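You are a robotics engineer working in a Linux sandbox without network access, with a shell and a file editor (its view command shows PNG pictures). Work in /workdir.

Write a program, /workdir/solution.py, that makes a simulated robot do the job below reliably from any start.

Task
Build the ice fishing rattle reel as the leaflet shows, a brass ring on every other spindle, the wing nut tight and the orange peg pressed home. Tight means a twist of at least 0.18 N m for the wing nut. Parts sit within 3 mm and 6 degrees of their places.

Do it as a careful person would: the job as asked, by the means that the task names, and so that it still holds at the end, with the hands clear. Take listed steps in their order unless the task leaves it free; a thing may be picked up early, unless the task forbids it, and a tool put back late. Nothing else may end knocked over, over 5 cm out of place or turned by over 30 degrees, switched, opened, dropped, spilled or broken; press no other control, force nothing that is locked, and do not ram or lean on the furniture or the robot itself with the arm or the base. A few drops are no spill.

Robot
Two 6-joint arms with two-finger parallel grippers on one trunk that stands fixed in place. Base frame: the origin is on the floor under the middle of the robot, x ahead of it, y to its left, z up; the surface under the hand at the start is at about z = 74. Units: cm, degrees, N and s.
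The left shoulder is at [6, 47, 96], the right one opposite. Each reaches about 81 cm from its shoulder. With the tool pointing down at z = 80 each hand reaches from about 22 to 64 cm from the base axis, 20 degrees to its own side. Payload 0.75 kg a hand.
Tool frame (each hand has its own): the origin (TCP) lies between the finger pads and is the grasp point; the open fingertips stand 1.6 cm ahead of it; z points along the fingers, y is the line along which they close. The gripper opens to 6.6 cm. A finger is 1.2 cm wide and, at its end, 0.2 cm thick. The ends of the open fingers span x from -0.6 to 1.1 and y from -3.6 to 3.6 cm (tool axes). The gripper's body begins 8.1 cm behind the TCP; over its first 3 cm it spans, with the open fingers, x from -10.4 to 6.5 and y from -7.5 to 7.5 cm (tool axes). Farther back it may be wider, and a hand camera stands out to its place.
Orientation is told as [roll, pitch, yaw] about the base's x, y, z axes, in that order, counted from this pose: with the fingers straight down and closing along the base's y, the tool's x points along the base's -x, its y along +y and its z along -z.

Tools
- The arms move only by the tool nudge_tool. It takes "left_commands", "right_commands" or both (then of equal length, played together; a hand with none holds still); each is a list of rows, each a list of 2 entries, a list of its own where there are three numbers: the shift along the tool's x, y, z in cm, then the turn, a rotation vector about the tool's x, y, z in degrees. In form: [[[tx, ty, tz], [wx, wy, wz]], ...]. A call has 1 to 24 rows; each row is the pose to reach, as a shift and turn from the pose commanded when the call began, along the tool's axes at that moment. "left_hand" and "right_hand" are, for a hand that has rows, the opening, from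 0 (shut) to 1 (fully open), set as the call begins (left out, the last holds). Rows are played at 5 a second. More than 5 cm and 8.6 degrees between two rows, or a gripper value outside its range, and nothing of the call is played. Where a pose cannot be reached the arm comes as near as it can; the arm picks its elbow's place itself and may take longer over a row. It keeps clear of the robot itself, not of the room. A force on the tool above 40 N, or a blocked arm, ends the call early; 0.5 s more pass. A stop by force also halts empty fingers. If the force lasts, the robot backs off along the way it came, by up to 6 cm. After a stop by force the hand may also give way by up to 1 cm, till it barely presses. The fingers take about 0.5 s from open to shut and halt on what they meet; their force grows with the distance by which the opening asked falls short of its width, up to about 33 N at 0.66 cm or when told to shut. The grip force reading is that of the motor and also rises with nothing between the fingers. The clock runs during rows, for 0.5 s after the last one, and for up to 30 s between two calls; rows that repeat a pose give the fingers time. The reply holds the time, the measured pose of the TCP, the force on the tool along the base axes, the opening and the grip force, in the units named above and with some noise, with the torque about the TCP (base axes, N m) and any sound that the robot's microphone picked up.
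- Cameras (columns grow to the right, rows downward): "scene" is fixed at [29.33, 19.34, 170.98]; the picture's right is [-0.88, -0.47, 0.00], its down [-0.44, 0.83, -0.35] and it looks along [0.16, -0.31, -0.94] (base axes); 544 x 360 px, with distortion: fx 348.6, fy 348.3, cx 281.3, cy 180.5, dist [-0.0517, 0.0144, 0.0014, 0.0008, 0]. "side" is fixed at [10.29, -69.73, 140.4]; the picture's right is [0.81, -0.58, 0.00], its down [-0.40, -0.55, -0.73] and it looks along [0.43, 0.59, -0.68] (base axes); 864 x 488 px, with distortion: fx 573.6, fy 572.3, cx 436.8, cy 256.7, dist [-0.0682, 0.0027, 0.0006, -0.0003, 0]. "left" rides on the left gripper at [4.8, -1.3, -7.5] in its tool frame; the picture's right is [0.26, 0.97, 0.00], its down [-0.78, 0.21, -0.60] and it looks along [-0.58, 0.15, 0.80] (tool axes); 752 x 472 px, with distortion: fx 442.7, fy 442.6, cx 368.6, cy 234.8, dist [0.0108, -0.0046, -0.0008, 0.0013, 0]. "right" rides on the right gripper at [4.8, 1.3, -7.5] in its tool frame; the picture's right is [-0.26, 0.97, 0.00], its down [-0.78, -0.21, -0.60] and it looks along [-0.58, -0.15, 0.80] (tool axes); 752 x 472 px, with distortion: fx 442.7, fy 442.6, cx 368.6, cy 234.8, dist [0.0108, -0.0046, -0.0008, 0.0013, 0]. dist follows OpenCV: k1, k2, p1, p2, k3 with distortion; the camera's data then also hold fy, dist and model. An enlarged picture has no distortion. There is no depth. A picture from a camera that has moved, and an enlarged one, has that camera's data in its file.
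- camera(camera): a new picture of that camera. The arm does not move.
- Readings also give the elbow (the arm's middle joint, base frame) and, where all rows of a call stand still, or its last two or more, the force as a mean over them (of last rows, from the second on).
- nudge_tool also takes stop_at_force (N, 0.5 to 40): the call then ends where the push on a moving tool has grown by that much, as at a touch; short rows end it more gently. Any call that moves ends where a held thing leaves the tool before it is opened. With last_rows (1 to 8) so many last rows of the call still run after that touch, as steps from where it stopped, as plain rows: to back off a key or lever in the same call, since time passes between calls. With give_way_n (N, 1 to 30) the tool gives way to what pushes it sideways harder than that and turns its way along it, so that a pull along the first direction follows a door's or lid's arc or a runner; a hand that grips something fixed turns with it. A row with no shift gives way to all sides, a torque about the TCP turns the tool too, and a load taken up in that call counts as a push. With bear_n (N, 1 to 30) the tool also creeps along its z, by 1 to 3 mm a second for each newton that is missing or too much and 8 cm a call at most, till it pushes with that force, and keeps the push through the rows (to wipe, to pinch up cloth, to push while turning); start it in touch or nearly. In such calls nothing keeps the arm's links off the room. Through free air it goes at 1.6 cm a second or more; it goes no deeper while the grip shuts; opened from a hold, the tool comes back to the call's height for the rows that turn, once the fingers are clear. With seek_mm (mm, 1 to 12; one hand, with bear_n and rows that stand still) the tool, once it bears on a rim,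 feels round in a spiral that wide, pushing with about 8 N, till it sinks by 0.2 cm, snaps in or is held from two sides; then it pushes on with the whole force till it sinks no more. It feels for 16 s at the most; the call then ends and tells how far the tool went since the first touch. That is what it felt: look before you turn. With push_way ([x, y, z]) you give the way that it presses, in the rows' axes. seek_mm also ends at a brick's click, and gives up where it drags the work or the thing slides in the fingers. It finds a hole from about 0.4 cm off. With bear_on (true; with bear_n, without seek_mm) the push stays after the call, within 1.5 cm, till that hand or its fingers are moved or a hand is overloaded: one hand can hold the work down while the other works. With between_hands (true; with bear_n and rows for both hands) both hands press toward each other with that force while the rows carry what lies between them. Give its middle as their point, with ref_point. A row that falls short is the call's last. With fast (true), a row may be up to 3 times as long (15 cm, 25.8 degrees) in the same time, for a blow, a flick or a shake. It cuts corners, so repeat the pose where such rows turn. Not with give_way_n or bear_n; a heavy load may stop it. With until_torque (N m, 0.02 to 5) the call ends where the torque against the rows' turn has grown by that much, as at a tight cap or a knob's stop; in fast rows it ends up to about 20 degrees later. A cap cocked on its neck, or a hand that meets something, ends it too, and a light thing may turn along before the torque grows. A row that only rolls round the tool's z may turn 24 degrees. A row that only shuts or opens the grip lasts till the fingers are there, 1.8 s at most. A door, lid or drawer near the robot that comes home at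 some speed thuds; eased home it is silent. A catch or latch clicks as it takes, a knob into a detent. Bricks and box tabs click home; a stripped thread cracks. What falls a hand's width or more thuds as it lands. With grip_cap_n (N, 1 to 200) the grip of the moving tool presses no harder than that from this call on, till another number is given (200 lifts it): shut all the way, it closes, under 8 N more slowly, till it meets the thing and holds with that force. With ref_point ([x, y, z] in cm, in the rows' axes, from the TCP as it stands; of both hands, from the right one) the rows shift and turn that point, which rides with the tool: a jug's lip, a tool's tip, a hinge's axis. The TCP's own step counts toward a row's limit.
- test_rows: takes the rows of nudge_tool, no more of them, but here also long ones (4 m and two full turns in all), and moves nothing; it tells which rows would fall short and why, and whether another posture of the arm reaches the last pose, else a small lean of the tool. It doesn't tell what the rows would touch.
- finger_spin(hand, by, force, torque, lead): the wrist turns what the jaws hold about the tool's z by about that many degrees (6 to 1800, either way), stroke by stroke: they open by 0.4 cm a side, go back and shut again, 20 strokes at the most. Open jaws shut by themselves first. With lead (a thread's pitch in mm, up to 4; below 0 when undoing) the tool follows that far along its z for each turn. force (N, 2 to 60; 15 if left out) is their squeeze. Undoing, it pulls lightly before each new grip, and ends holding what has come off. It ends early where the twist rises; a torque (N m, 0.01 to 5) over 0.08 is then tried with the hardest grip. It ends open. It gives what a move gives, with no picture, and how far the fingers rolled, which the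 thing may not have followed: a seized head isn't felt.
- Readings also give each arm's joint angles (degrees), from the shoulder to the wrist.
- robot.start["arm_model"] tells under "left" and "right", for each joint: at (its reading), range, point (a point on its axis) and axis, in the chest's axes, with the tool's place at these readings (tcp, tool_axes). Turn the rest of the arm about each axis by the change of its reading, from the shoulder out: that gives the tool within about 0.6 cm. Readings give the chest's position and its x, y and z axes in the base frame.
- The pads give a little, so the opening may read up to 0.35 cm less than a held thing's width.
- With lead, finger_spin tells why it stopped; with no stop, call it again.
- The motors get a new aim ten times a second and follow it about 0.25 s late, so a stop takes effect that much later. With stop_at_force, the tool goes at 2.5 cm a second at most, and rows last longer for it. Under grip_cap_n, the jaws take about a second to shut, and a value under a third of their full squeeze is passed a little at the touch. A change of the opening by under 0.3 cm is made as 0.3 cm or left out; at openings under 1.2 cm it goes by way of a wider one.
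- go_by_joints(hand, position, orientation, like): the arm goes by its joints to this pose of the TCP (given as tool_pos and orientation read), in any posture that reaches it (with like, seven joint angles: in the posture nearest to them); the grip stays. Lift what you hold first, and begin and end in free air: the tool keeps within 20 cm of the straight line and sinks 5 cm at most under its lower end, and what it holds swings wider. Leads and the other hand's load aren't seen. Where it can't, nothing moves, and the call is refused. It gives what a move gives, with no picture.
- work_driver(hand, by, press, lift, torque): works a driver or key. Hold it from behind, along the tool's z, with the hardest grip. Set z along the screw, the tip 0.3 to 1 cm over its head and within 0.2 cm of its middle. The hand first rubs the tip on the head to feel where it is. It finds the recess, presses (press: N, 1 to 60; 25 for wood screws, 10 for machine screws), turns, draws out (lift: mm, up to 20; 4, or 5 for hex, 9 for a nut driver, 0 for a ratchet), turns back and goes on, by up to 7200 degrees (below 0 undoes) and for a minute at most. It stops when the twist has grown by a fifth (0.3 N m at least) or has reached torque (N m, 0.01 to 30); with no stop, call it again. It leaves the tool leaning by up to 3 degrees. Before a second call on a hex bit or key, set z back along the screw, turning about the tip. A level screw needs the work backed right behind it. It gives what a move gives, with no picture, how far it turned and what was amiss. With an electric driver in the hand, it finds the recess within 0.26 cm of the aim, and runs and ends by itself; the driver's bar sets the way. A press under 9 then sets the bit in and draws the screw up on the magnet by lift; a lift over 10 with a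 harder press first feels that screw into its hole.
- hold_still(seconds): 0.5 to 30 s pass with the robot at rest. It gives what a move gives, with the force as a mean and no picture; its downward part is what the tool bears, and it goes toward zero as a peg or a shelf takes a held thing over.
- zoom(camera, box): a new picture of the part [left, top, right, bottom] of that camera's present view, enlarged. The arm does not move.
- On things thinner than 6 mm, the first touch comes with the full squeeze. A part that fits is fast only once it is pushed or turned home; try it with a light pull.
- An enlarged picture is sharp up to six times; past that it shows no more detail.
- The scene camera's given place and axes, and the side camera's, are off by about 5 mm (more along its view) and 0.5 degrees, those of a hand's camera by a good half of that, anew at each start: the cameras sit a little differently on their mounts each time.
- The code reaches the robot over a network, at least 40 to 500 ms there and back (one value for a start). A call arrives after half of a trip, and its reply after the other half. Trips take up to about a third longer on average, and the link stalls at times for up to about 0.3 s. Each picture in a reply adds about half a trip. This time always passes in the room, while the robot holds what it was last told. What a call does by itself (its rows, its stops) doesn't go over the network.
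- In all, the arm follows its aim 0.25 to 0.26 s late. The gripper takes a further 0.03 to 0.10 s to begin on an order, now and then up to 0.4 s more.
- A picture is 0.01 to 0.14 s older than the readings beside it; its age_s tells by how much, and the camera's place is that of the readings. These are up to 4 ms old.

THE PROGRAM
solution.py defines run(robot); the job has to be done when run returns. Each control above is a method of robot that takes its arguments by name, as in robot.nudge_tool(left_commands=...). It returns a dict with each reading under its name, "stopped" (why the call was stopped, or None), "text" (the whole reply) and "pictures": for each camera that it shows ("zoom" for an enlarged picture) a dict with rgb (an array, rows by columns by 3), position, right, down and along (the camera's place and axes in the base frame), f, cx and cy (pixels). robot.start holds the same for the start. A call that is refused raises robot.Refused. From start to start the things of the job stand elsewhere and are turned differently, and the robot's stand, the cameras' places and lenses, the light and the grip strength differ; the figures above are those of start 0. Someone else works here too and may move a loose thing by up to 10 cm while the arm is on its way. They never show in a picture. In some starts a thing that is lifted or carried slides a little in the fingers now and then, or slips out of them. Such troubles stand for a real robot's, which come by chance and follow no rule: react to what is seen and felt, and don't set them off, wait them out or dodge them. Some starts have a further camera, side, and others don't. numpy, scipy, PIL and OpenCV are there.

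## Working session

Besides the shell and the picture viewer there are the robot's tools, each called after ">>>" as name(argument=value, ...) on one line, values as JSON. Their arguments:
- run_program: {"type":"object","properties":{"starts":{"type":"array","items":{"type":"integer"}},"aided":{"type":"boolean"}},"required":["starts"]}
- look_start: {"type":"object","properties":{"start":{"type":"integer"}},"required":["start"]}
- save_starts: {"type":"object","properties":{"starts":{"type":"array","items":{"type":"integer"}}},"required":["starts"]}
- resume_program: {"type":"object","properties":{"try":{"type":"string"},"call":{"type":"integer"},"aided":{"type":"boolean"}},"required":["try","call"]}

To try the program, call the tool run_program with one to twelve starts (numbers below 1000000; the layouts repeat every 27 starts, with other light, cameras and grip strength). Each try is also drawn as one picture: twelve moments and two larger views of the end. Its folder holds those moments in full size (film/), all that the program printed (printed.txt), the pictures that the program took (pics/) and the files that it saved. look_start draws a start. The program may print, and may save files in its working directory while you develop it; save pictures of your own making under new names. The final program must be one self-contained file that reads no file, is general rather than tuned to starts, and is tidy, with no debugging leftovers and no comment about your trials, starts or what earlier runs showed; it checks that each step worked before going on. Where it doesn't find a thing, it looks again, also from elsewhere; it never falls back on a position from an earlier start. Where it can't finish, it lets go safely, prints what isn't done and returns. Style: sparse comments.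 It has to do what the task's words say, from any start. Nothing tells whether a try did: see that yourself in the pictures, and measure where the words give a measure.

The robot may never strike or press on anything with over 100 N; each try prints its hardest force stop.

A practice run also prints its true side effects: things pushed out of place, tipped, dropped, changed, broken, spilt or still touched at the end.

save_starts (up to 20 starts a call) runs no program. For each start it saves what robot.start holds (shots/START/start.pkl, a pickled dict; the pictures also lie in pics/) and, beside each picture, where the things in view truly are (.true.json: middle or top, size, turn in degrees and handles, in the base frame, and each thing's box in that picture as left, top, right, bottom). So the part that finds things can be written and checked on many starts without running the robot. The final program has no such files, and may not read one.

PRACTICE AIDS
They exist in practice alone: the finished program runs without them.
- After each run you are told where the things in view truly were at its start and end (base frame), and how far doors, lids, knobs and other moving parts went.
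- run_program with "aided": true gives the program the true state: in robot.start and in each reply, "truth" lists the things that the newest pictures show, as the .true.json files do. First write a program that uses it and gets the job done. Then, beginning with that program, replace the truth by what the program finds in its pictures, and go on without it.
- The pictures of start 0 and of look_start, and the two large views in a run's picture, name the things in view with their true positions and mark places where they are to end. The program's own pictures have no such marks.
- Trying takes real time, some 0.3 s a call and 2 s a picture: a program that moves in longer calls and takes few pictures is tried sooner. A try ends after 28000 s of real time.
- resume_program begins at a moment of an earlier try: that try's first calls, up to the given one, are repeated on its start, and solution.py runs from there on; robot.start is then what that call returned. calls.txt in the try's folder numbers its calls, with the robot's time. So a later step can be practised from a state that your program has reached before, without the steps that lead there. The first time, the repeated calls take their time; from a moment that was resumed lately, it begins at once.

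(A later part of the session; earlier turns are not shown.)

```bash
cd /workdir && cat src/10_geom.py src/20_models.py src/25_parts.py
```

```text
"""Builds the rattle reel with both arms, guided by fitting the parts' shapes to the cameras' pictures.

Lengths are in cm and angles in radians; a pose is a 4 x 4 matrix.
"""
import collections
import copy
import functools
import itertools

import cv2
import numpy as np
from scipy.spatial import ConvexHull, cKDTree

DEG = np.pi / 180
UP = np.array([0., 0., 1.])
TABLE = 74.0


class Trouble(Exception):
    """A step did not work out."""


# ---------------------------------------------------------------- geometry

def expm(v):
    return cv2.Rodrigues(np.asarray(v, float))[0]


def logm(R):
    v = np.array([R[2, 1] - R[1, 2], R[0, 2] - R[2, 0], R[1, 0] - R[0, 1]]) / 2
    s = np.linalg.norm(v)
    angle = np.arctan2(s, (np.trace(R) - 1) / 2)
    return v * angle / max(s, 1e-12) if angle < 3 else cv2.Rodrigues(np.array(R))[0].ravel()


def ry(a):
    c, s = np.cos(a), np.sin(a)
    return np.array([[c, 0, s], [0, 1, 0], [-s, 0, c]])


def rz(a):
    c, s = np.cos(a), np.sin(a)
    return np.array([[c, -s, 0], [s, c, 0], [0, 0, 1]])


def pose(p=(0, 0, 0), R=None):
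    T = np.eye(4)
    T[:3, 3] = p
    if R is not None:
        T[:3, :3] = R
    return T


def inv(T):
    return pose(-T[:3, :3].T @ T[:3, 3], T[:3, :3].T)


def apply(T, P):
    return np.asarray(P, float) @ T[:3, :3].T + T[:3, 3]


def bump(T, x):
    return T @ pose(x[:3], expm(x[3:6]))


def offset(A, B):
    """The x for which bump(A, x) is B."""
    D = inv(A) @ B
    return np.r_[D[:3, 3], logm(D[:3, :3])]


def shifted(T, d):
    return pose(T[:3, 3] + d, T[:3, :3])


def unit(v):
    return v / (np.linalg.norm(v, axis=-1, keepdims=True) + 1e-12)


def turn_onto(a, b):
    w = np.cross(unit(a), unit(b))
    return expm(unit(w) * np.arctan2(np.linalg.norm(w), unit(a) @ unit(b)))


def wrap(a, period=2 * np.pi):
    return (a + period / 2) % period - period / 2


def bearing(v):
    return np.arctan2(v[1], v[0])


def heading(a):
    return np.array([np.cos(a), np.sin(a), 0.])


def lean(T):
    return np.arccos(np.clip(T[2, 2], -1, 1))


def yaw_of(T):
    return bearing((turn_onto(T[:3, 2], UP) @ T[:3, :3])[:, 0])


def upright(x, y, z, yaw=0.):
    return pose((x, y, z), rz(yaw))


def spaced(a, b, step):
    return np.linspace(a, b, int(np.ceil(np.linalg.norm(np.subtract(b, a)) / step)) + 1)


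def facing(azimuth, tilt):
    """Tool axes: fingers down, then tipped forward by tilt toward the azimuth."""
    return rz(azimuth) @ ry(np.pi - tilt)


# ---------------------------------------------------------------- shapes

class Lathe:
    """A turned solid about z: outer and inner profile as (radius, height), and six holes on a circle."""

    def __init__(self, outer, inner=None, holes=None):
        self.outer = np.array(outer, float)
        self.inner = None if inner is None else np.array(inner, float)
        self.holes = None if holes is None else np.array(holes, float)
        self.radius, self.low, self.high = self.outer[:, 0].max(), self.outer[0, 1], self.outer[-1, 1]
        circles = [(0, 0, r, z) for r, z in list(outer) + list(inner or [])]
        circles += [(x, y, r, z) for x, y, _ in HOLES for r, z in holes or []]
        P, D = [], []
        for x, y, r, z in circles:
            a = np.linspace(0, 2 * np.pi, int(18 + 26 * r), endpoint=False)
            P.append(np.c_[x + r * np.cos(a), y + r * np.sin(a), z + 0 * a])
            D.append(np.c_[-np.sin(a), np.cos(a), 0 * a])
        self.creases = np.vstack(P), np.vstack(D)
        profile = np.vstack([spaced(a, b, .6)[1:] for a, b in zip(self.outer[:-1], self.outer[1:])] + [outer[0]])
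        self.skin = np.array([r * heading(a) + z * UP for r, z in profile for a in spaced(0, 2 * np.pi, .55 / r)[1:]])

    def inside(self, P, e=.012):
        z, r = P[..., 2], np.hypot(P[..., 0], P[..., 1])
        rs, zs = self.outer.T
        m = (z > self.low + e) & (z < self.high - e)
        m &= r < np.minimum(np.interp(z + e, zs, rs), np.interp(z - e, zs, rs)) - e
        if self.inner is not None:
            m &= r > np.interp(z, self.inner[:, 1], self.inner[:, 0]) + e
        if self.holes is not None:
            a = wrap(np.arctan2(P[..., 1], P[..., 0]), np.pi / 3)
            m &= np.hypot(r * np.cos(a) - CAGE, r * np.sin(a)) > np.interp(z, self.holes[:, 1], self.holes[:, 0]) + e
        return m

    def hides(self, P, eye):
        d = eye - P + 1e-9
        a, b = (d[:, :2] ** 2).sum(1), (P[:, :2] * d[:, :2]).sum(1)
        root = np.sqrt(np.maximum(b * b - a * ((P[:, :2] ** 2).sum(1) - self.radius ** 2), 0))
        u, v = (self.low - P[:, 2]) / d[:, 2], (self.high - P[:, 2]) / d[:, 2]
        t0 = np.maximum(np.maximum((-b - root) / a, np.minimum(u, v)), 0)
        t1 = np.minimum(np.minimum((-b + root) / a, np.maximum(u, v)), 1)
        hit = t1 > t0
        if hit.any():
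            t = t0[hit, None] + (t1 - t0)[hit, None] * RAY_STEPS
            hit[hit] = self.inside(P[hit, None] + d[hit, None] * t[..., None]).any(1)
        return hit

    def edges(self, eye):
        P, D = [self.creases[0]], [self.creases[1]]
        for (r0, z0), (r1, z1) in zip(self.outer[:-1], self.outer[1:]):
            c = (r0 + (r1 - r0) * (eye[2] - z0) / (z1 - z0)) / (np.hypot(eye[0], eye[1]) + 1e-9)
            if z1 - z0 < .19 or abs(c) >= 1:
                continue
            t = np.linspace(.1, .9, int(2 + 6 * (z1 - z0)))[:, None]
            for side in (1, -1):
                h = heading(bearing(eye) + side * np.arccos(c))
                a, b = r0 * h + z0 * UP, r1 * h + z1 * UP
                P.append(a + t * (b - a))
                D.append(0 * t + unit(b - a))
        return np.vstack(P), np.vstack(D)


class Block:
    """The convex hull of some corners."""

    def __init__(self, corners, density=3., slack=.012):
        self.corners, self.slack = np.array(corners, float), slack
        hull = ConvexHull(self.corners)
        self.planes = np.unique(hull.equations.round(6), axis=0)
        P, D, N = [], [], []
        for i, (face, others) in enumerate(zip(hull.simplices, hull.neighbors)):
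            for k, j in enumerate(others):
                normals = hull.equations[[i, j], :3]
                if j > i and normals[0] @ normals[1] < .9995:
                    a, b = self.corners[np.delete(face, k)]
                    n = int(np.ceil(np.linalg.norm(b - a) * density))
                    P += [a + (b - a) * (m + .5) / n for m in range(n)]
                    D += [unit(b - a)] * n
                    N += [normals] * n
        self.points, self.ways, self.normals = np.array(P), np.array(D), np.array(N)
        self.sharp = (self.normals[:, 0] * self.normals[:, 1]).sum(1) < .8
        low, high = self.corners.min(0), self.corners.max(0)
        top = np.array(list(itertools.product(spaced(low[0], high[0], .8), spaced(low[1], high[1], .8), high[2:])))
        self.skin = np.vstack([self.points[::max(1, int(density / 1.5))], top[self.distance(top) < .01]])

    def distance(self, P):
        return (P @ self.planes[:, :3].T + self.planes[:, 3]).max(-1)

    def hides(self, P, eye):
        depth = P @ self.planes[:, :3].T + self.planes[:, 3] + self.slack
        rate = (eye - P) @ self.planes[:, :3].T + 1e-12
        t = -depth / rate
        return np.where(rate < 0, t, 0).max(1).clip(0) < np.where(rate > 0, t, 1).min(1).clip(max=1)

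    def edges(self, eye):
        front = np.einsum('ijk,ik->ij', self.normals, eye - self.points) > 0
        use = (front[:, 0] != front[:, 1]) | (self.sharp & front[:, 0])
        return self.points[use], self.ways[use]


class Pit:
    """The mouth of a blind hole: it shows an edge and hides nothing."""
    skin = np.zeros((0, 3))

    def __init__(self, circles):
        self.creases = Lathe(circles).creases

    def hides(self, P, eye):
        return np.zeros(len(P), bool)

    def edges(self, eye):
        return self.creases


class Group:
    """Several shapes, each at its pose."""

    def __init__(self, *members):
        self.members = [m if isinstance(m, tuple) else (m, np.eye(4)) for m in members]

    def skin(self):
        return np.vstack([apply(T, shape.skin) for shape, T in self.members])

    def hides(self, P, eye):
        hidden = np.zeros(len(P), bool)
        for shape, T in self.members:
            back = inv(T)
            hidden |= shape.hides(apply(back, P), apply(back, eye))
        return hidden

    def edges(self, eye):
        found = [(shape.edges(apply(inv(T), eye)), T) for shape, T in self.members]
        return np.vstack([apply(T, e[0]) for e, T in found]), np.vstack([e[1] @ T[:3, :3].T for e, T in found])


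def box(xs, ys, zs):
    return Block(list(itertools.product(xs, ys, zs)))


def bore(r, h, c, way=1):
    return [(r + way * c, 0), (r, c), (r, h - c), (r + way * c, h)]


def tube(outer, inner, h, c_outer, c_inner):
    return Lathe(bore(outer, h, c_outer, -1), bore(inner, h, c_inner))


RAY_STEPS = np.r_[np.geomspace(.005, .1, 7), np.linspace(.16, .98, 13)]
CAGE = 4.4
HOLES = [CAGE * heading(k * np.pi / 3) for k in range(6)]


def section(xs, ys, z):
    return list(itertools.product(xs, ys, [z]))


FULL_OPENING = 6.6
FINGERTIP = np.array([.27, 0, 1.6])
FINGER = Block(section((-.23, .77), (0, .2), 1.6) + section((-1.92, 1.76), (.48, 2.3), -3.3), 5)
KNUCKLE = Block(section((-1.92, 1.76), (.48, 2.3), -3.3) + section((-2.7, 2.9), (.6, 2.7), -4.6)
                + section((-2.7, 2.9), (.7, 2.7), -5.8) + section((-2, 2), (.8, 2.7), -7.3))
HOUSING = [box((-2, 2.1), (-7.5, 7.5), (-9.8, -7.2)), box((2, 6.5), (-2.4, 2.4), (-9.4, -7)),
           box((-4.2, 3.2), (-4, 4), (-23, -8.3)),
           Block([(x, y, z) for y in (-2.7, 2.7)
                  for x, z in ((-10.3, -9.1), (-11.5, -11.6), (-7.5, -13.7), (-4, -11), (-4, -13.3))])]


def jaws(width, shapes=(FINGER, KNUCKLE)):
    return [(shape, pose((0, s * width / 2, 0), np.diag([1, s, 1]))) for s in (1, -1) for shape in shapes]


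def at_height(z):
    return pose((0, 0, z))


TAIL = 14.8
BOARD = Block([x * heading(0) + r * heading(a) + z * UP for x, r, n in ((0, 5.5, 48), (15, 2.2, 18))
               for a in np.arange(n) * 2 * np.pi / n for z in (.22, 2)], 2.5, slack=.15)
AXLE = Lathe([(.39, 2), (.39, 11.25), (.4, 12.85), (.3, 13)])
SOCKET = Pit([(.415, 1.88), (.535, 2)])
BASE = Group(BOARD, AXLE, (SOCKET, pose((TAIL, 0, 0))))
SPACER = tube(1.1, .44, 1.2, .05, .1)
DISC = Lathe([(6, 0), (6, 1), (1.5, 1.001), (1.5, 2.35), (1.45, 2.4)], bore(.44, 2.4, .1), bore(.44, 1, .12))
SLEEVE = tube(1.3, .44, 3.15, .05, .1)
SPINDLE = Lathe([(.25, 0), (.4, .15), (.4, .899), (.6, .9), (.7, 1), (.7, 5.4), (.6, 5.5), (.4, 5.501), (.4, 6.25),
                 (.25, 6.4)])
RING = tube(1.15, .82, 1.2, .05, .08)
WASHER = tube(1.4, .44, .4, .04, .06)
COLLAR = tube(1.1, .44, .5, .04, .08)
BOSS = 1.7
WING = [(.84, .16), (1.2, .2), (1.91, 1.12), (1.96, 1.7), (1.61, 1.98), (1.11, 1.75), (.65, 1)]
NUT = Group(Lathe([(.9, 0), (.765, 1.02)], [(.435, 0), (.435, 1.02)]),
            *[Block([(s * x, y, z) for x, z in WING for y in (-.16, .16)], 6) for s in (1, -1)])
PEG = Lathe([(.27, 0), (.4, .16), (.4, 1.399), (.8, 1.4), (.8, 3.6), (.4, 4), (.4, 4.4), (.8, 4.8), (.8, 5.1),
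             (.63, 5.25)])
RACK = box((-6, 6), (-4, 4), (0, 2.2))
TRAY = Group(box((-1.85, 8.15), (-2.2, 2.2), (0, 1.2)), box((-1.65, 6.15), (-.67, .67), (1.2, 2)),
             box((8.15, 12.15), (-2.2, 2.2), (0, 2.8)))

RACK_SEATS = [pose((x, y, 1.3)) for x in (-4, 0, 4) for y in (-2.2, 2.2)]
TRAY_SEATS = {'washer': pose((0, 0, 2)), 'collar': pose((4.5, 0, 2))}
LEAFLET = Block([(x, y, z) for y in (-21.5, 21.5) for x, z in ((0, 0), (15, 28), (22, 28), (22, 0))])


FINISHED = Group(BOARD, Lathe([(6, 3.2), (6, 9.8), (1.5, 9.81), (1.5, 12), (2, 14.2), (.3, 14.21)]))


def on_side(shape):
    return at_height(shape.radius) @ pose(R=ry(np.pi / 2)) @ at_height(-shape.high / 2)


STANDING = np.eye(4)
# grip: how high above the part's foot the fingertips take it; period: the turn after which it looks the same;
# lies: the ways in which it can rest on the bench
Kind = collections.namedtuple('Kind', 'name shape colour width grip period lies', defaults=('', 0, 0, 0, [STANDING]))
KINDS = {k.name: k for k in (
    Kind('reel arm', BASE, 'tan', .8, 6.5, 2 * np.pi),
    Kind('disc', DISC, 'tan', 3, 1.15, np.pi / 3),
    Kind('rack', RACK, 'tan', period=np.pi),
    Kind('tray', TRAY, 'tan', period=2 * np.pi),
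    Kind('peg', PEG, 'red', 1.6, 2.4, lies=[on_side(PEG)]),
    Kind('spindle', SPINDLE, 'green', 1.4, 3.5, lies=[on_side(SPINDLE), STANDING]),
    Kind('spacer', SPACER, 'white', 2.2, .1),
    Kind('sleeve', SLEEVE, 'black', 2.6, 1.2, lies=[STANDING, on_side(SLEEVE)]),
    Kind('ring', RING, 'brass', 2.3, .1),
    Kind('washer', WASHER, 'red', 2.8, -.55),
    Kind('collar', COLLAR, 'steel', 2.2, -.55),
    Kind('wing nut', NUT, 'steel', 3.9, .15, np.pi))}
```

```bash
cd /workdir && cat src/30_vision.py src/35_filter.py
```

```text
# ---------------------------------------------------------------- pictures

class Picture:
    def __init__(self, data):
        self.rgb = np.ascontiguousarray(data['rgb'])
        self.size = np.array(self.rgb.shape[1::-1])
        self.f = np.array([data['f'], data.get('fy', data['f'])])
        self.centre = np.array([data['cx'], data['cy']])
        self.dist = data.get('dist')
        u, _, v = np.linalg.svd(np.array([data['right'], data['down'], data['along']]).T)
        self.T = pose(data['position'], u @ v)
        self.tone = cv2.GaussianBlur(20 * np.sqrt(self.rgb.astype('f4') + 8), (0, 0), .7)

    def pixel(self, P):
        """Pixels of points given in the camera's frame."""
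        u = P[..., :2] / np.maximum(P[..., 2:], .1)
        if self.dist is not None:
            k, x, y = self.dist, u[..., 0], u[..., 1]
            r = np.minimum(x * x + y * y, 2)
            g = 1 + r * (k[0] + r * (k[1] + r * k[4]))
            u = np.stack([x * g + 2 * k[2] * x * y + k[3] * (r + 2 * x * x),
                          y * g + k[2] * (r + 2 * y * y) + 2 * k[3] * x * y], -1)
        return u * self.f + self.centre

    def crop(self, middle, radius):
        part = copy.copy(self)
        low = np.clip(middle - radius, 0, self.size - 20).astype(int)
        high = np.clip(middle + radius, low + 20, self.size).astype(int)
        part.rgb, part.tone = (image[low[1]:high[1], low[0]:high[0]].copy() for image in (self.rgb, self.tone))
        part.size, part.centre = high - low, self.centre - low
        return part

    def shows(self, uv, margin=0):
        return ((uv >= margin) & (uv <= self.size - 1 - margin)).all(-1)

    def outline(self, shape, T, cover):
        """The edge points of a shape at T that are in sight, and their directions."""
        eye = inv(T)[:3, 3]
        P, D = shape.edges(eye)
        C = apply(T, P)
        use = self.shows(self.pixel(C), 4) & (C[:, 2] > 1)
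        use[use] = ~shape.hides(P[use], eye)
        use[use] = ~cover.hides(C[use], np.zeros(3))
        return P[use], D[use]

    def trace(self, T, P, D):
        uv = self.pixel(apply(T, P))
        along = unit(self.pixel(apply(T, P + .01 * D)) - uv)
        return uv, np.c_[-along[:, 1], along[:, 0]]

    def crossings(self, uv, across, reach):
        """Offset and strength of the picture's edges along each point's normal."""
        steps = np.arange(-reach - 2, reach + 3)
        line = uv[:, None] + across[:, None] * steps[:, None]
        along = np.c_[across[:, 1], -across[:, 0]][:, None]
        profile = sum(sample(self.tone, line + k * along) for k in (-3, -1.5, 0, 1.5, 3)) / 5
        slope = np.linalg.norm(profile[:, 2:] - profile[:, :-2], axis=2) / 3.5
        a, b, c = slope[:, :-2], slope[:, 1:-1], slope[:, 2:]
        peak = (b > a) & (b >= c)
        return steps[2:-2] + np.where(peak, .5 * (a - c) / np.minimum(a - 2 * b + c, -1e-6), 0), b * peak

    def floor(self):
        """The edge strength that grain alone gives."""
        grain = self.tone[2::4, 2:] - self.tone[2::4, :-2]
        return .35 + .45 * np.percentile(np.linalg.norm(grain, axis=2), 35)

    def search(self, shape, guesses, cover, reach):
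        """Slides the outline of each guess over the picture; gives (guess, pose), the best on its edges first."""
        step = int(np.clip(self.f[0] / guesses[0][2, 3] / 22, 1, 5))
        small = cv2.GaussianBlur(cv2.resize(self.tone, None, fx=1 / step, fy=1 / step,
                                            interpolation=cv2.INTER_AREA), (0, 0), .8)
        gx, gy = cv2.Sobel(small, -1, 1, 0) / 8, cv2.Sobel(small, -1, 0, 1) / 8
        slopes = [np.linalg.norm(gx * np.cos(a) + gy * np.sin(a), axis=2) for a in np.arange(8) * np.pi / 8]
        slopes = [np.sqrt(np.minimum(s, 12)) for s in slopes]
        r = int(reach / step) + 1
        maps = [np.pad(slopes[k] - .6 * slopes[(k + 4) % 8], r + 2) for k in range(8)]
        found = []
        for n, T in enumerate(guesses):
            P, D = self.outline(shape, T, cover)
            if len(P) < 12:
                continue
            uv, across = self.trace(T, P[::1 + len(P) // 300], D[::1 + len(P) // 300])
            ways = np.round(np.arctan2(across[:, 1], across[:, 0]) / np.pi * 8).astype(int) % 8
            spots = np.round((uv + .5) / step + 1.5).astype(int)
            score = sum(maps[k][v:v + 2 * r + 1, u:u + 2 * r + 1] for (u, v), k in zip(spots, ways)) / len(uv)
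            for _ in range(2):
                v, u = np.unravel_index(score.argmax(), score.shape)
                ray = apply(T, P.mean(0))
                goal = ray / ray[2] + np.r_[np.array([u - r, v - r]) * step / self.f, 0]
                found.append((score[v, u], n, pose(R=turn_onto(ray, goal)) @ T))
                score[max(v - 4, 0):v + 5, max(u - 4, 0):u + 5] = -9
        return [f[1:] for f in sorted(found, key=lambda f: -f[0])]

    def fit(self, shape, T, expected, spread, cover):
        """Draws the outline onto the picture's edges, starting at T, under a prior of covariance spread.

        Gives the pose, the information that the edges hold about it, and the share of the outline that was met.
        """
        prior, floor = np.linalg.inv(spread), self.floor()
        coarse = np.clip(self.f[0] / T[2, 3] * .09, 3, 12)
        for n, gate in enumerate(np.r_[np.geomspace(coarse, 1.1, 7), 1, 1]):
            if n in (0, 2, 5):
                P, D = self.outline(shape, T, cover)
                if len(P) < 12:
                    return T, np.zeros((6, 6)), 0.
            uv, across = self.trace(T, P, D)
            C = apply(T, P)
            g = across * self.f / C[:, 2:]
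            g = np.c_[g, -(g * C[:, :2]).sum(1) / C[:, 2]] @ T[:3, :3]
            J = np.c_[g, np.cross(P, g)]
            where, strength = self.crossings(uv, across, int(2 * gate + 2))
            worth = np.sqrt(np.clip(strength - floor, 0, 10) / 10)
            rows, x, pull = np.arange(len(P)), np.zeros(6), offset(T, expected)
            for _ in range(4):
                weights = worth * np.exp(-.5 * ((where - (J @ x)[:, None]) / gate) ** 2)
                best = weights.argmax(1)
                w = weights[rows, best] * min(.7, 20 / len(P))
                info = J.T @ (J * w[:, None])
                x = np.linalg.solve(info + prior, J.T @ (w * where[rows, best]) + prior @ pull)
            T = bump(T, x)
        met = (np.abs(where - (J @ x)[:, None]) < 1.2) & (strength > 1.5 * floor)
        return T, info, met.any(1).sum() / (len(P) + 8)


def sample(image, uv):
    uv = uv.astype('f4')
    return cv2.remap(image, uv[..., 0], uv[..., 1], cv2.INTER_LINEAR, borderMode=cv2.BORDER_REPLICATE)


# ---------------------------------------------------------------- where things are

def spread(across, up, tilt, turn):
    return np.array([across, across, up, tilt * DEG, tilt * DEG, turn * DEG])


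class Filter:
    """A Kalman filter over the errors of all frames: arms, cameras and things."""
    NOISE = np.diag(spread(.012, .012, .05, .05) ** 2)

    def __init__(self):
        self.x, self.P = np.zeros(0), np.zeros((0, 0))

    def add(self, count):
        self.x, self.P = np.pad(self.x, (0, count)), np.pad(self.P, (0, count))
        return np.arange(len(self.x) - count, len(self.x))

    def forget(self, slots):
        self.x[slots] = self.P[slots] = self.P[:, slots] = 0

    def loosen(self, slots, by):
        self.P[slots, slots] += np.square(by)

    def predict(self, camera, thing):
        """The thing's pose from the camera, its Jacobian and its covariance."""
        T = inv(camera.at()) @ thing.at()
        H = np.zeros((6, len(self.x)))
        for i in set(camera.chain()) ^ set(thing.chain()):
            self.x[i] += 1e-5
            H[:, i] = offset(T, inv(camera.at()) @ thing.at()) / 1e-5
            self.x[i] -= 1e-5
        return T, H, H @ self.P @ H.T + self.NOISE

    def update(self, camera, thing, seen, info):
        before = self.x.copy()
        for _ in range(2):
            T, H, S = self.predict(camera, thing)
            gain = self.P @ H.T @ np.linalg.inv(S)
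            self.x = before + gain @ (offset(T, seen) + H @ (self.x - before))
        self.P = self.P - gain @ (S - np.linalg.inv(np.linalg.inv(S) + info)) @ gain.T


class Frame:
    """A pose on a parent frame, with an error in the filter."""

    def __init__(self, belief, parent, T, doubt):
        self.belief, self.slots = belief, belief.add(6)
        self.put(parent, T, doubt)

    def put(self, parent, T, doubt, lie=np.eye(4)):
        self.parent, self.base, self.lie = parent, T, lie
        self.belief.forget(self.slots)
        self.loosen(doubt)

    def loosen(self, doubt):
        self.belief.loosen(self.slots, doubt)

    def local(self):
        x = self.belief.x[self.slots]
        return self.base @ pose(x[:3], expm([x[3], x[4], 0]) @ rz(x[5])) @ self.lie

    def at(self):
        return self.local() if self.parent is None else self.parent.at() @ self.local()

    def chain(self):
        return list(self.slots) + ([] if self.parent is None else self.parent.chain())


class Seat:
    """A fixed pose on a frame."""

    def __init__(self, parent, T):
        self.parent, self.T = parent, T

    def local(self):
        return self.T

    def at(self):
        return self.parent.at() @ self.T

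    def place(self):
        return self.at()[:3, 3]

    def chain(self):
        return self.parent.chain()


class Thing(Frame):
    def __init__(self, belief, kind, parent=None):
        super().__init__(belief, parent, np.eye(4), np.zeros(6))
        self.kind, self.name, self.shape, self.period = kind, kind.name, kind.shape, kind.period

    def place(self):
        return self.at()[:3, 3]

    def lying(self):
        return self.lie[2, 2] < .5

    def lose(self):
        self.put(None, np.eye(4), np.zeros(6))

    def lost(self):
        return self.place()[2] < TABLE / 2

    def hosts(self):
        """The thing itself and all that it sits on."""
        return [self] + (self.parent.hosts() if isinstance(self.parent, Thing) else [])


def match(picture, camera, thing, shape, cover):
    """Looks for the shape where the filter allows the thing to be; gives a score and what the filter would take in."""
    belief, before = thing.belief, thing.belief.x
    T, H, S = belief.predict(camera, thing)
    middle = apply(T, shape.skin.mean(0))
    if middle[2] < 1:
        return 0., None
    view = turn_onto(middle, UP) @ T[:3, :3]
    *across, deep = np.sqrt(np.diag(view @ S[:3, :3] @ view.T))
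    size, distance = np.ptp(shape.skin, axis=0).max() / 2, np.linalg.norm(middle)
    spin = np.r_[0, 0, 0, thing.lie[2, :3]]
    turn_doubt = min(2.5 * np.sqrt(spin @ S @ spin), np.pi if thing.lying() else thing.period / 2)
    turns = spaced(-turn_doubt, turn_doubt, .4 / size) if turn_doubt * size > .2 else [0.]
    scale_doubt = 2 * deep / distance
    scales = spaced(1 - scale_doubt, 1 + scale_doubt, .2 / size) if scale_doubt * size > .25 else [1.]
    guesses = []
    for a in turns:
        belief.x = before + a * belief.P @ H.T @ spin / (spin @ S @ spin)
        G = inv(camera.at()) @ thing.at()
        guesses += [(belief.x, a * a / (spin @ S @ spin), shifted(G, (k - 1) * middle)) for k in scales]
    reach = (3.5 * max(across) + .15) * picture.f[0] / distance
    best = 0., None
    for k, start in picture.search(shape, [guess[2] for guess in guesses], cover, reach)[:4]:
        belief.x, odd, _ = guesses[k]
        T, _, S = belief.predict(camera, thing)
        seen, info, share = picture.fit(shape, start, T, S, cover)
        miss = offset(T, seen)
        odd += miss @ np.linalg.solve(S, miss)
        TRACE('cand', thing, picture, seen, cover, share, odd, miss)
        if share - .005 * odd > best[0]:
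            best = share - .005 * odd, (belief.x, seen, info)
    belief.x = before
    return best


def sight(picture, camera, thing, cover, least=.5, shape=None):
    """Tells whether the thing is where the filter allows it to be; if so, the filter takes it in."""
    score, found = match(picture, camera, thing, shape or thing.shape, cover)
    TRACE('sight', thing, picture, camera, cover, score > least, found, shape or thing.shape)
    if score > least:
        thing.belief.x, seen, info = found
        thing.belief.update(camera, thing, seen, info)
    return score > least
```

```bash
cd /workdir && cat src/40_arm.py src/50_bench.py
```

```text
# ---------------------------------------------------------------- arms

UPPER_ARM, FOREARM, WRIST, BEND = 30.58, 30.0, 19.97, 11.23 * DEG
LOWEST = np.array([-120, -60, 20, -150, 14, -168]) * DEG
HIGHEST = np.array([120, 68, 150, 150, 120, 168]) * DEG
FINGERS_DOWN = np.diag([-1., 1, -1])


def forward(q):
    """The tool's pose from the shoulder."""
    turn = rz(q[0])
    fore = turn @ ry(q[1] + q[2])
    R = fore @ rz(q[3]) @ ry(q[4]) @ rz(q[5])
    return pose(turn @ ry(q[1] + BEND)[:, 2] * UPPER_ARM + fore[:, 2] * FOREARM + R[:, 2] * WRIST, R)


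def backward(T):
    w = T[:3, 3] - WRIST * T[:3, 2]
    d, line = np.linalg.norm(w), np.arctan2(np.hypot(w[0], w[1]), w[2])
    a = np.arccos(np.clip((UPPER_ARM ** 2 + d * d - FOREARM ** 2) / (2 * UPPER_ARM * d), -1, 1))
    b = np.arccos(np.clip((FOREARM ** 2 + d * d - UPPER_ARM ** 2) / (2 * FOREARM * d), -1, 1))
    M = (rz(bearing(w)) @ ry(line + b)).T @ T[:3, :3]
    return np.array([bearing(w), line - a - BEND, a + b + BEND, np.arctan2(M[1, 2], M[0, 2]),
                     np.arccos(np.clip(M[2, 2], -1, 1)), np.arctan2(M[2, 1], -M[2, 0])])


def loads(q):
    """Gravity's torque on each joint, roughly from -1 to 1."""
    upper, s, c = np.sin(q[1] + BEND), np.sin(q[1] + q[2]), np.cos(q[1] + q[2])
    hand = s * np.cos(q[4]) + c * np.cos(q[3]) * np.sin(q[4])
    return np.array([0, .55 * upper + .35 * s + .1 * hand, .78 * s + .22 * hand, -s * np.sin(q[3]) * np.sin(q[4]),
                     c * np.sin(q[4]) + s * np.cos(q[3]) * np.cos(q[4]), 0])


def margin(q):
    """How far a posture is from the joints' limits, a stretched elbow and a straight wrist."""
    return min((q - LOWEST).min(), (HIGHEST - q).min(), q[2] - 36 * DEG)


class Arm:
    """One arm. q is what its joints read; at() is where the tool truly is, as far as the filter knows."""
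    DOUBT = np.r_[np.array([1, 1, 1, 2, 2, 2, .6, .6, .8, .8]) * DEG, .2, .12, .08, .2]
    SAG = np.array([0, 1.45, .62, .4, .2, 0]) * DEG
    PLAY = np.array([[.12, .35, .35, .24, .22, .25], [0, .65, 0, 0, 0, 0]]) * DEG
    STIFFNESS = np.array([16000, 16000, 16000, 2000, 2000, 2000])

    def __init__(self, robot, side, belief):
        self.robot, self.side, self.belief = robot, side, belief
        self.sign = 1 if side == 'left' else -1
        self.shoulder = np.array([6., 47 * self.sign, 96])
        self.slots = belief.add(len(self.DOUBT))
        belief.loosen(self.slots, self.DOUBT)
        self.trim = np.zeros((2, 6))
        self.take(robot.start)
        self.aim = None
        self.first = Picture(robot.start['pictures'][side])
        self.mount = inv(self.read) @ self.first.T
        self.camera = Frame(belief, self, self.mount, spread(.2, .45, .25, .25))
        self.load, self.snapped = None, False

    def take(self, reply):
        roll, pitch, yaw = np.array(reply[self.side + '_orientation']) * DEG
        self.read = pose(reply[self.side + '_tool_pos'], rz(yaw) @ ry(pitch) @ expm([roll, 0, 0]) @ FINGERS_DOWN)
        self.q = backward(shifted(self.read, -self.shoulder))
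        self.width, self.reply = reply[self.side + '_width'], reply

    def error(self, q):
        x = self.belief.x[self.slots]
        return x[:6] + np.r_[0, x[6:10], 0] * loads(q)

    def root(self):
        return self.shoulder + self.belief.x[self.slots[10]] * UP

    def at(self, q=None):
        q = self.q if q is None else q
        return shifted(forward(q + self.error(q)), self.root()) @ pose(self.belief.x[self.slots[11:]])

    def chain(self):
        return list(self.slots)

    def joints(self, T):
        q = backward(shifted(T @ pose(-self.belief.x[self.slots[11:]]), -self.root()))
        return q - self.error(q - self.error(q))

    def picture(self, box=None):
        if box is None:
            picture = Picture(self.robot.camera(camera=self.side)['pictures'][self.side])
        else:
            picture = Picture(self.robot.zoom(camera=self.side, box=box)['pictures']['zoom'])
        self.q = backward(shifted(picture.T @ inv(self.mount), -self.shoulder))
        return picture

    def anchor(self):
        """Rows count from the commanded pose; this makes that pose known again."""
        self.aim = shifted(forward(self.q + self.lead(self.q, 0)), self.shoulder)
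        M = self.aim[:3, :3] @ FINGERS_DOWN
        angles = np.array([np.arctan2(M[2, 1], M[2, 2]), -np.arcsin(M[2, 0]), bearing(M[:, 0])]) / DEG
        self.take(self.robot.go_by_joints(hand=self.side, position=self.aim[:3, 3].tolist(),
                                          orientation=angles.tolist(), like=list(self.reply[self.side + '_joint angles'])))

    def play(self, aims, opening=None, **options):
        """Commands these joint angles, one after another; tells why the arm stopped early, if it did."""
        last = self.aimed()
        poses = [self.aim]
        for q in aims:
            rolls = np.abs(q - last)[:5].max() < 1e-6
            step = offset(forward(last), forward(q))
            turn = max(np.abs(q - last).max(), np.linalg.norm(step[3:]))
            n = int(max(np.linalg.norm(step[:3]) / 4.7, turn / ((23.5 if rolls else 8.2) * DEG))) + 1
            poses += [shifted(forward(last + (q - last) * k / n), self.shoulder) for k in range(1, n + 1)]
            last = q
        if opening is not None:
            options[self.side + '_hand'] = float(np.clip(opening / FULL_OPENING, 0, 1))
        for i in range(1, len(poses), 24):
            rows = [offset(self.aim, T) for T in poses[i:i + 24]]
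            options[self.side + '_commands'] = [[x[:3].tolist(), (x[3:] / DEG).tolist()] for x in rows]
            self.take(self.robot.nudge_tool(**options))
            self.aim = poses[i + len(rows) - 1]
            self.snapped |= 'snap' in self.reply['text']
            TRACE('reply', self)
            if self.reply['stopped']:
                self.aim = None
                if self.load and 'left the tool' in self.reply['stopped']:
                    raise Trouble(f'the {self.load.name} slipped out of the fingers')
                return self.reply['stopped']

    def lead(self, q, way):
        """How far the command must be ahead of joints that move this way, against weight and friction."""
        load = loads(q)
        return self.trim[0] - self.SAG * load + way * (self.PLAY[0] + self.PLAY[1] * np.abs(load) + self.trim[1])

    def follow(self, path, opening=None, free=True, extra=0., **options):
        """Goes along a path of joint readings and eases into its end."""
        if self.aim is None:
            self.anchor()
        way, aims, mark, q0 = np.zeros(6), [], self.q, self.q
        before = path[-2] if len(path) > 1 else self.q
        if np.abs(path[-1] - before).max() > DEG:
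            path = path[:-1] + [before + k * (path[-1] - before) for k in (.6, .9, 1)]
        for q in path:
            moved = np.abs(q - mark) > np.array([.03, .05, .06, .1, .1, .15]) * DEG
            way, mark = np.where(moved, np.sign(q - mark), way), np.where(moved, q, mark)
            aims.append(q + self.lead(q, way))
        aims = list(np.array(aims) + extra)
        stopped = self.play(aims + aims[-1:], opening, **options)
        short = path[-1] - self.q
        TRACE('move', self, q0, path, aims[-1], way, free, stopped)
        if free and stopped:
            raise Trouble(f'the {self.side} arm was stopped on its way')
        if free and np.abs(short).max() > 2.5 * DEG:
            self.aim = None
        elif free:
            self.trim += .12 * np.clip(short, -.5 * DEG, .5 * DEG) * [np.abs(way), .5 * way]
        return stopped

    def tip(self):
        return apply(self.at(), FINGERTIP)

    def jacobian(self, point):
        return np.array([apply(self.at(self.q + d), point) - apply(self.at(), point) for d in np.eye(6) * 1e-4]).T / 1e-4

    def line(self, start, goal, step):
        """Joint readings along a straight line of the tool."""
        x = offset(start, goal)
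        n = int(max(np.linalg.norm(x[:3]) / step, np.linalg.norm(x[3:]) / (2.2 * step * DEG))) + 1
        return [self.joints(bump(start, x * k / n)) for k in range(1, n + 1)]

    def glide(self, goal, step=1.5, **options):
        return self.follow(self.line(self.at(), goal, step), **options)

    def aimed(self):
        if self.aim is None:
            self.anchor()
        return backward(shifted(self.aim, -self.shoulder))

    def grip(self, opening, rows=3, **options):
        return self.play([self.aimed()] * rows, opening, **options)

    def roll(self, angle, step, opening=None, wait=0, **options):
        """Turns the last joint alone, after some rows of rest for the fingers."""
        q = self.aimed()
        return self.play([q + a * np.eye(6)[5] for a in [0] * wait + list(spaced(0, angle, step)[1:])], opening, **options)

    def springs(self, force):
        """How far the joints' commands must go on for the fingertips to push with this force."""
        return self.jacobian(FINGERTIP).T @ force / self.STIFFNESS

    def arc(self, q0, q1, floor):
        """Joint readings from one posture to another, raised where the fingertips would dip under the floor."""
        A, B = self.at(q0), self.at(q1)
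        n = int(max(np.abs(q1 - q0).max() / (6 * DEG), np.linalg.norm(A[:3, 3] - B[:3, 3]) / 3.5)) + 1
        path = []
        for k in range(1, n):
            q = q0 + (q1 - q0) * k / n
            for _ in range(3):
                tip = apply(self.at(q), FINGERTIP) - self.shoulder
                q[1] -= max(floor - self.shoulder[2] - tip[2], 0) / max(np.hypot(tip[0], tip[1]), 20)
            path.append(q)
        return path + [q1]


# ---------------------------------------------------------------- the bench and what is on it

class Bench:
    def __init__(self, robot):
        self.robot, self.belief = robot, Filter()
        self.arms = [Arm(robot, side, self.belief) for side in ('left', 'right')]
        self.things = []

    def add(self, name):
        self.things.append(Thing(self.belief, KINDS[name]))
        return self.things[-1]

    def cover(self, camera, but=None):
        """All that may hide a thing from a camera, in that camera's frame."""
        solids = [(t.shape, t.at()) for t in self.things if t is not but]
        solids += [(shape, arm.at() @ T) for arm in self.arms for shape, T in jaws(arm.width)]
        solids += [(shape, arm.at()) for arm in self.arms if arm.camera is not camera for shape in HOUSING]
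        back = inv(camera.at())
        return Group(*[(shape, back @ T) for shape, T in solids])

    def find_fingers(self, arm, picture):
        """The fingers in the picture tell how the camera sits on the hand."""
        tips = Thing(self.belief, Kind('fingers', Group(*jaws(arm.width, [FINGER]))), arm)
        return sight(picture, arm.camera, tips, Group(*[(s, inv(arm.camera.local()) @ T)
                                                       for s, T in jaws(arm.width, [KNUCKLE])]), .3)

    def snapshot(self, arm, things):
        """A picture of the hand's camera, enlarged as far as these things are sure to stay in it."""
        spots = []
        for thing in things:
            T, _, S = self.belief.predict(arm.camera, thing)
            P = apply(T, thing.shape.skin)
            room = (3 * np.sqrt(np.linalg.eigvalsh(S[:3, :3])[1]) + .4) * arm.first.f[0] / P[:, 2:].clip(4)
            spots += [arm.first.pixel(P) - room, arm.first.pixel(P) + room]
        size = arm.first.size
        low, high = np.vstack(spots).min(0).clip(0, size), np.vstack(spots).max(0).clip(0, size)
        half = size * max(((high - low) / size).max(), .25) / 2
        if half[0] > .42 * size[0]:
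            return arm.picture()
        middle = np.clip((low + high) / 2, half, size - half)
        return arm.picture([int(v) for v in np.r_[middle - half, middle + half]])

    def see(self, arm, *things):
        return self.read(self.snapshot(arm, things), arm.camera, things)

    def shown(self, picture, camera, thing):
        """How much of a thing's outline is in sight; from 1 on it is enough to go by."""
        T = inv(camera.at()) @ thing.at()
        eye = inv(T)[:3, 3]
        full = (~thing.shape.hides(thing.shape.edges(eye)[0], eye)).sum()
        return len(picture.outline(thing.shape, T, self.cover(camera, thing))[0]) / np.clip(.2 * full, 20, 90)

    def read(self, picture, camera, things):
        """Finds these things in a picture, the one that shows most first; tells which were found."""
        found, shown = {}, {t: self.shown(picture, camera, t) for t in things}
        for thing in sorted(things, key=lambda t: shown[t] * len(t.shape.skin) ** .5, reverse=True):
            cover = self.cover(camera, thing)
            found[thing] = shown[thing] > 1 and sight(picture, camera, thing, cover)
            if shown[thing] > 1.5 and not found[thing]:
                before, root = self.belief.P.copy(), thing.hosts()[-1]
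                root.loosen(spread(.6, 0, 0, 0) if root.parent is None else spread(.4, .4, 8, 0))
                for host in thing.hosts():
                    host.loosen(spread(0, 0, 0, 10 if host.period or host.lying() else 0))
                found[thing] = sight(picture, camera, thing, cover, .55)
                if not found[thing]:
                    self.belief.P = before
        return [found[t] for t in things]


def viewpoint(target, azimuth, tilt, distance, angle=23 * DEG):
    """The tool's pose at which its camera has the target at this distance, just beyond the fingertips."""
    R = facing(azimuth, tilt)
    return pose(target - R @ [4.8 - distance * np.sin(angle), 0, distance * np.cos(angle) - 7.5], R)
```

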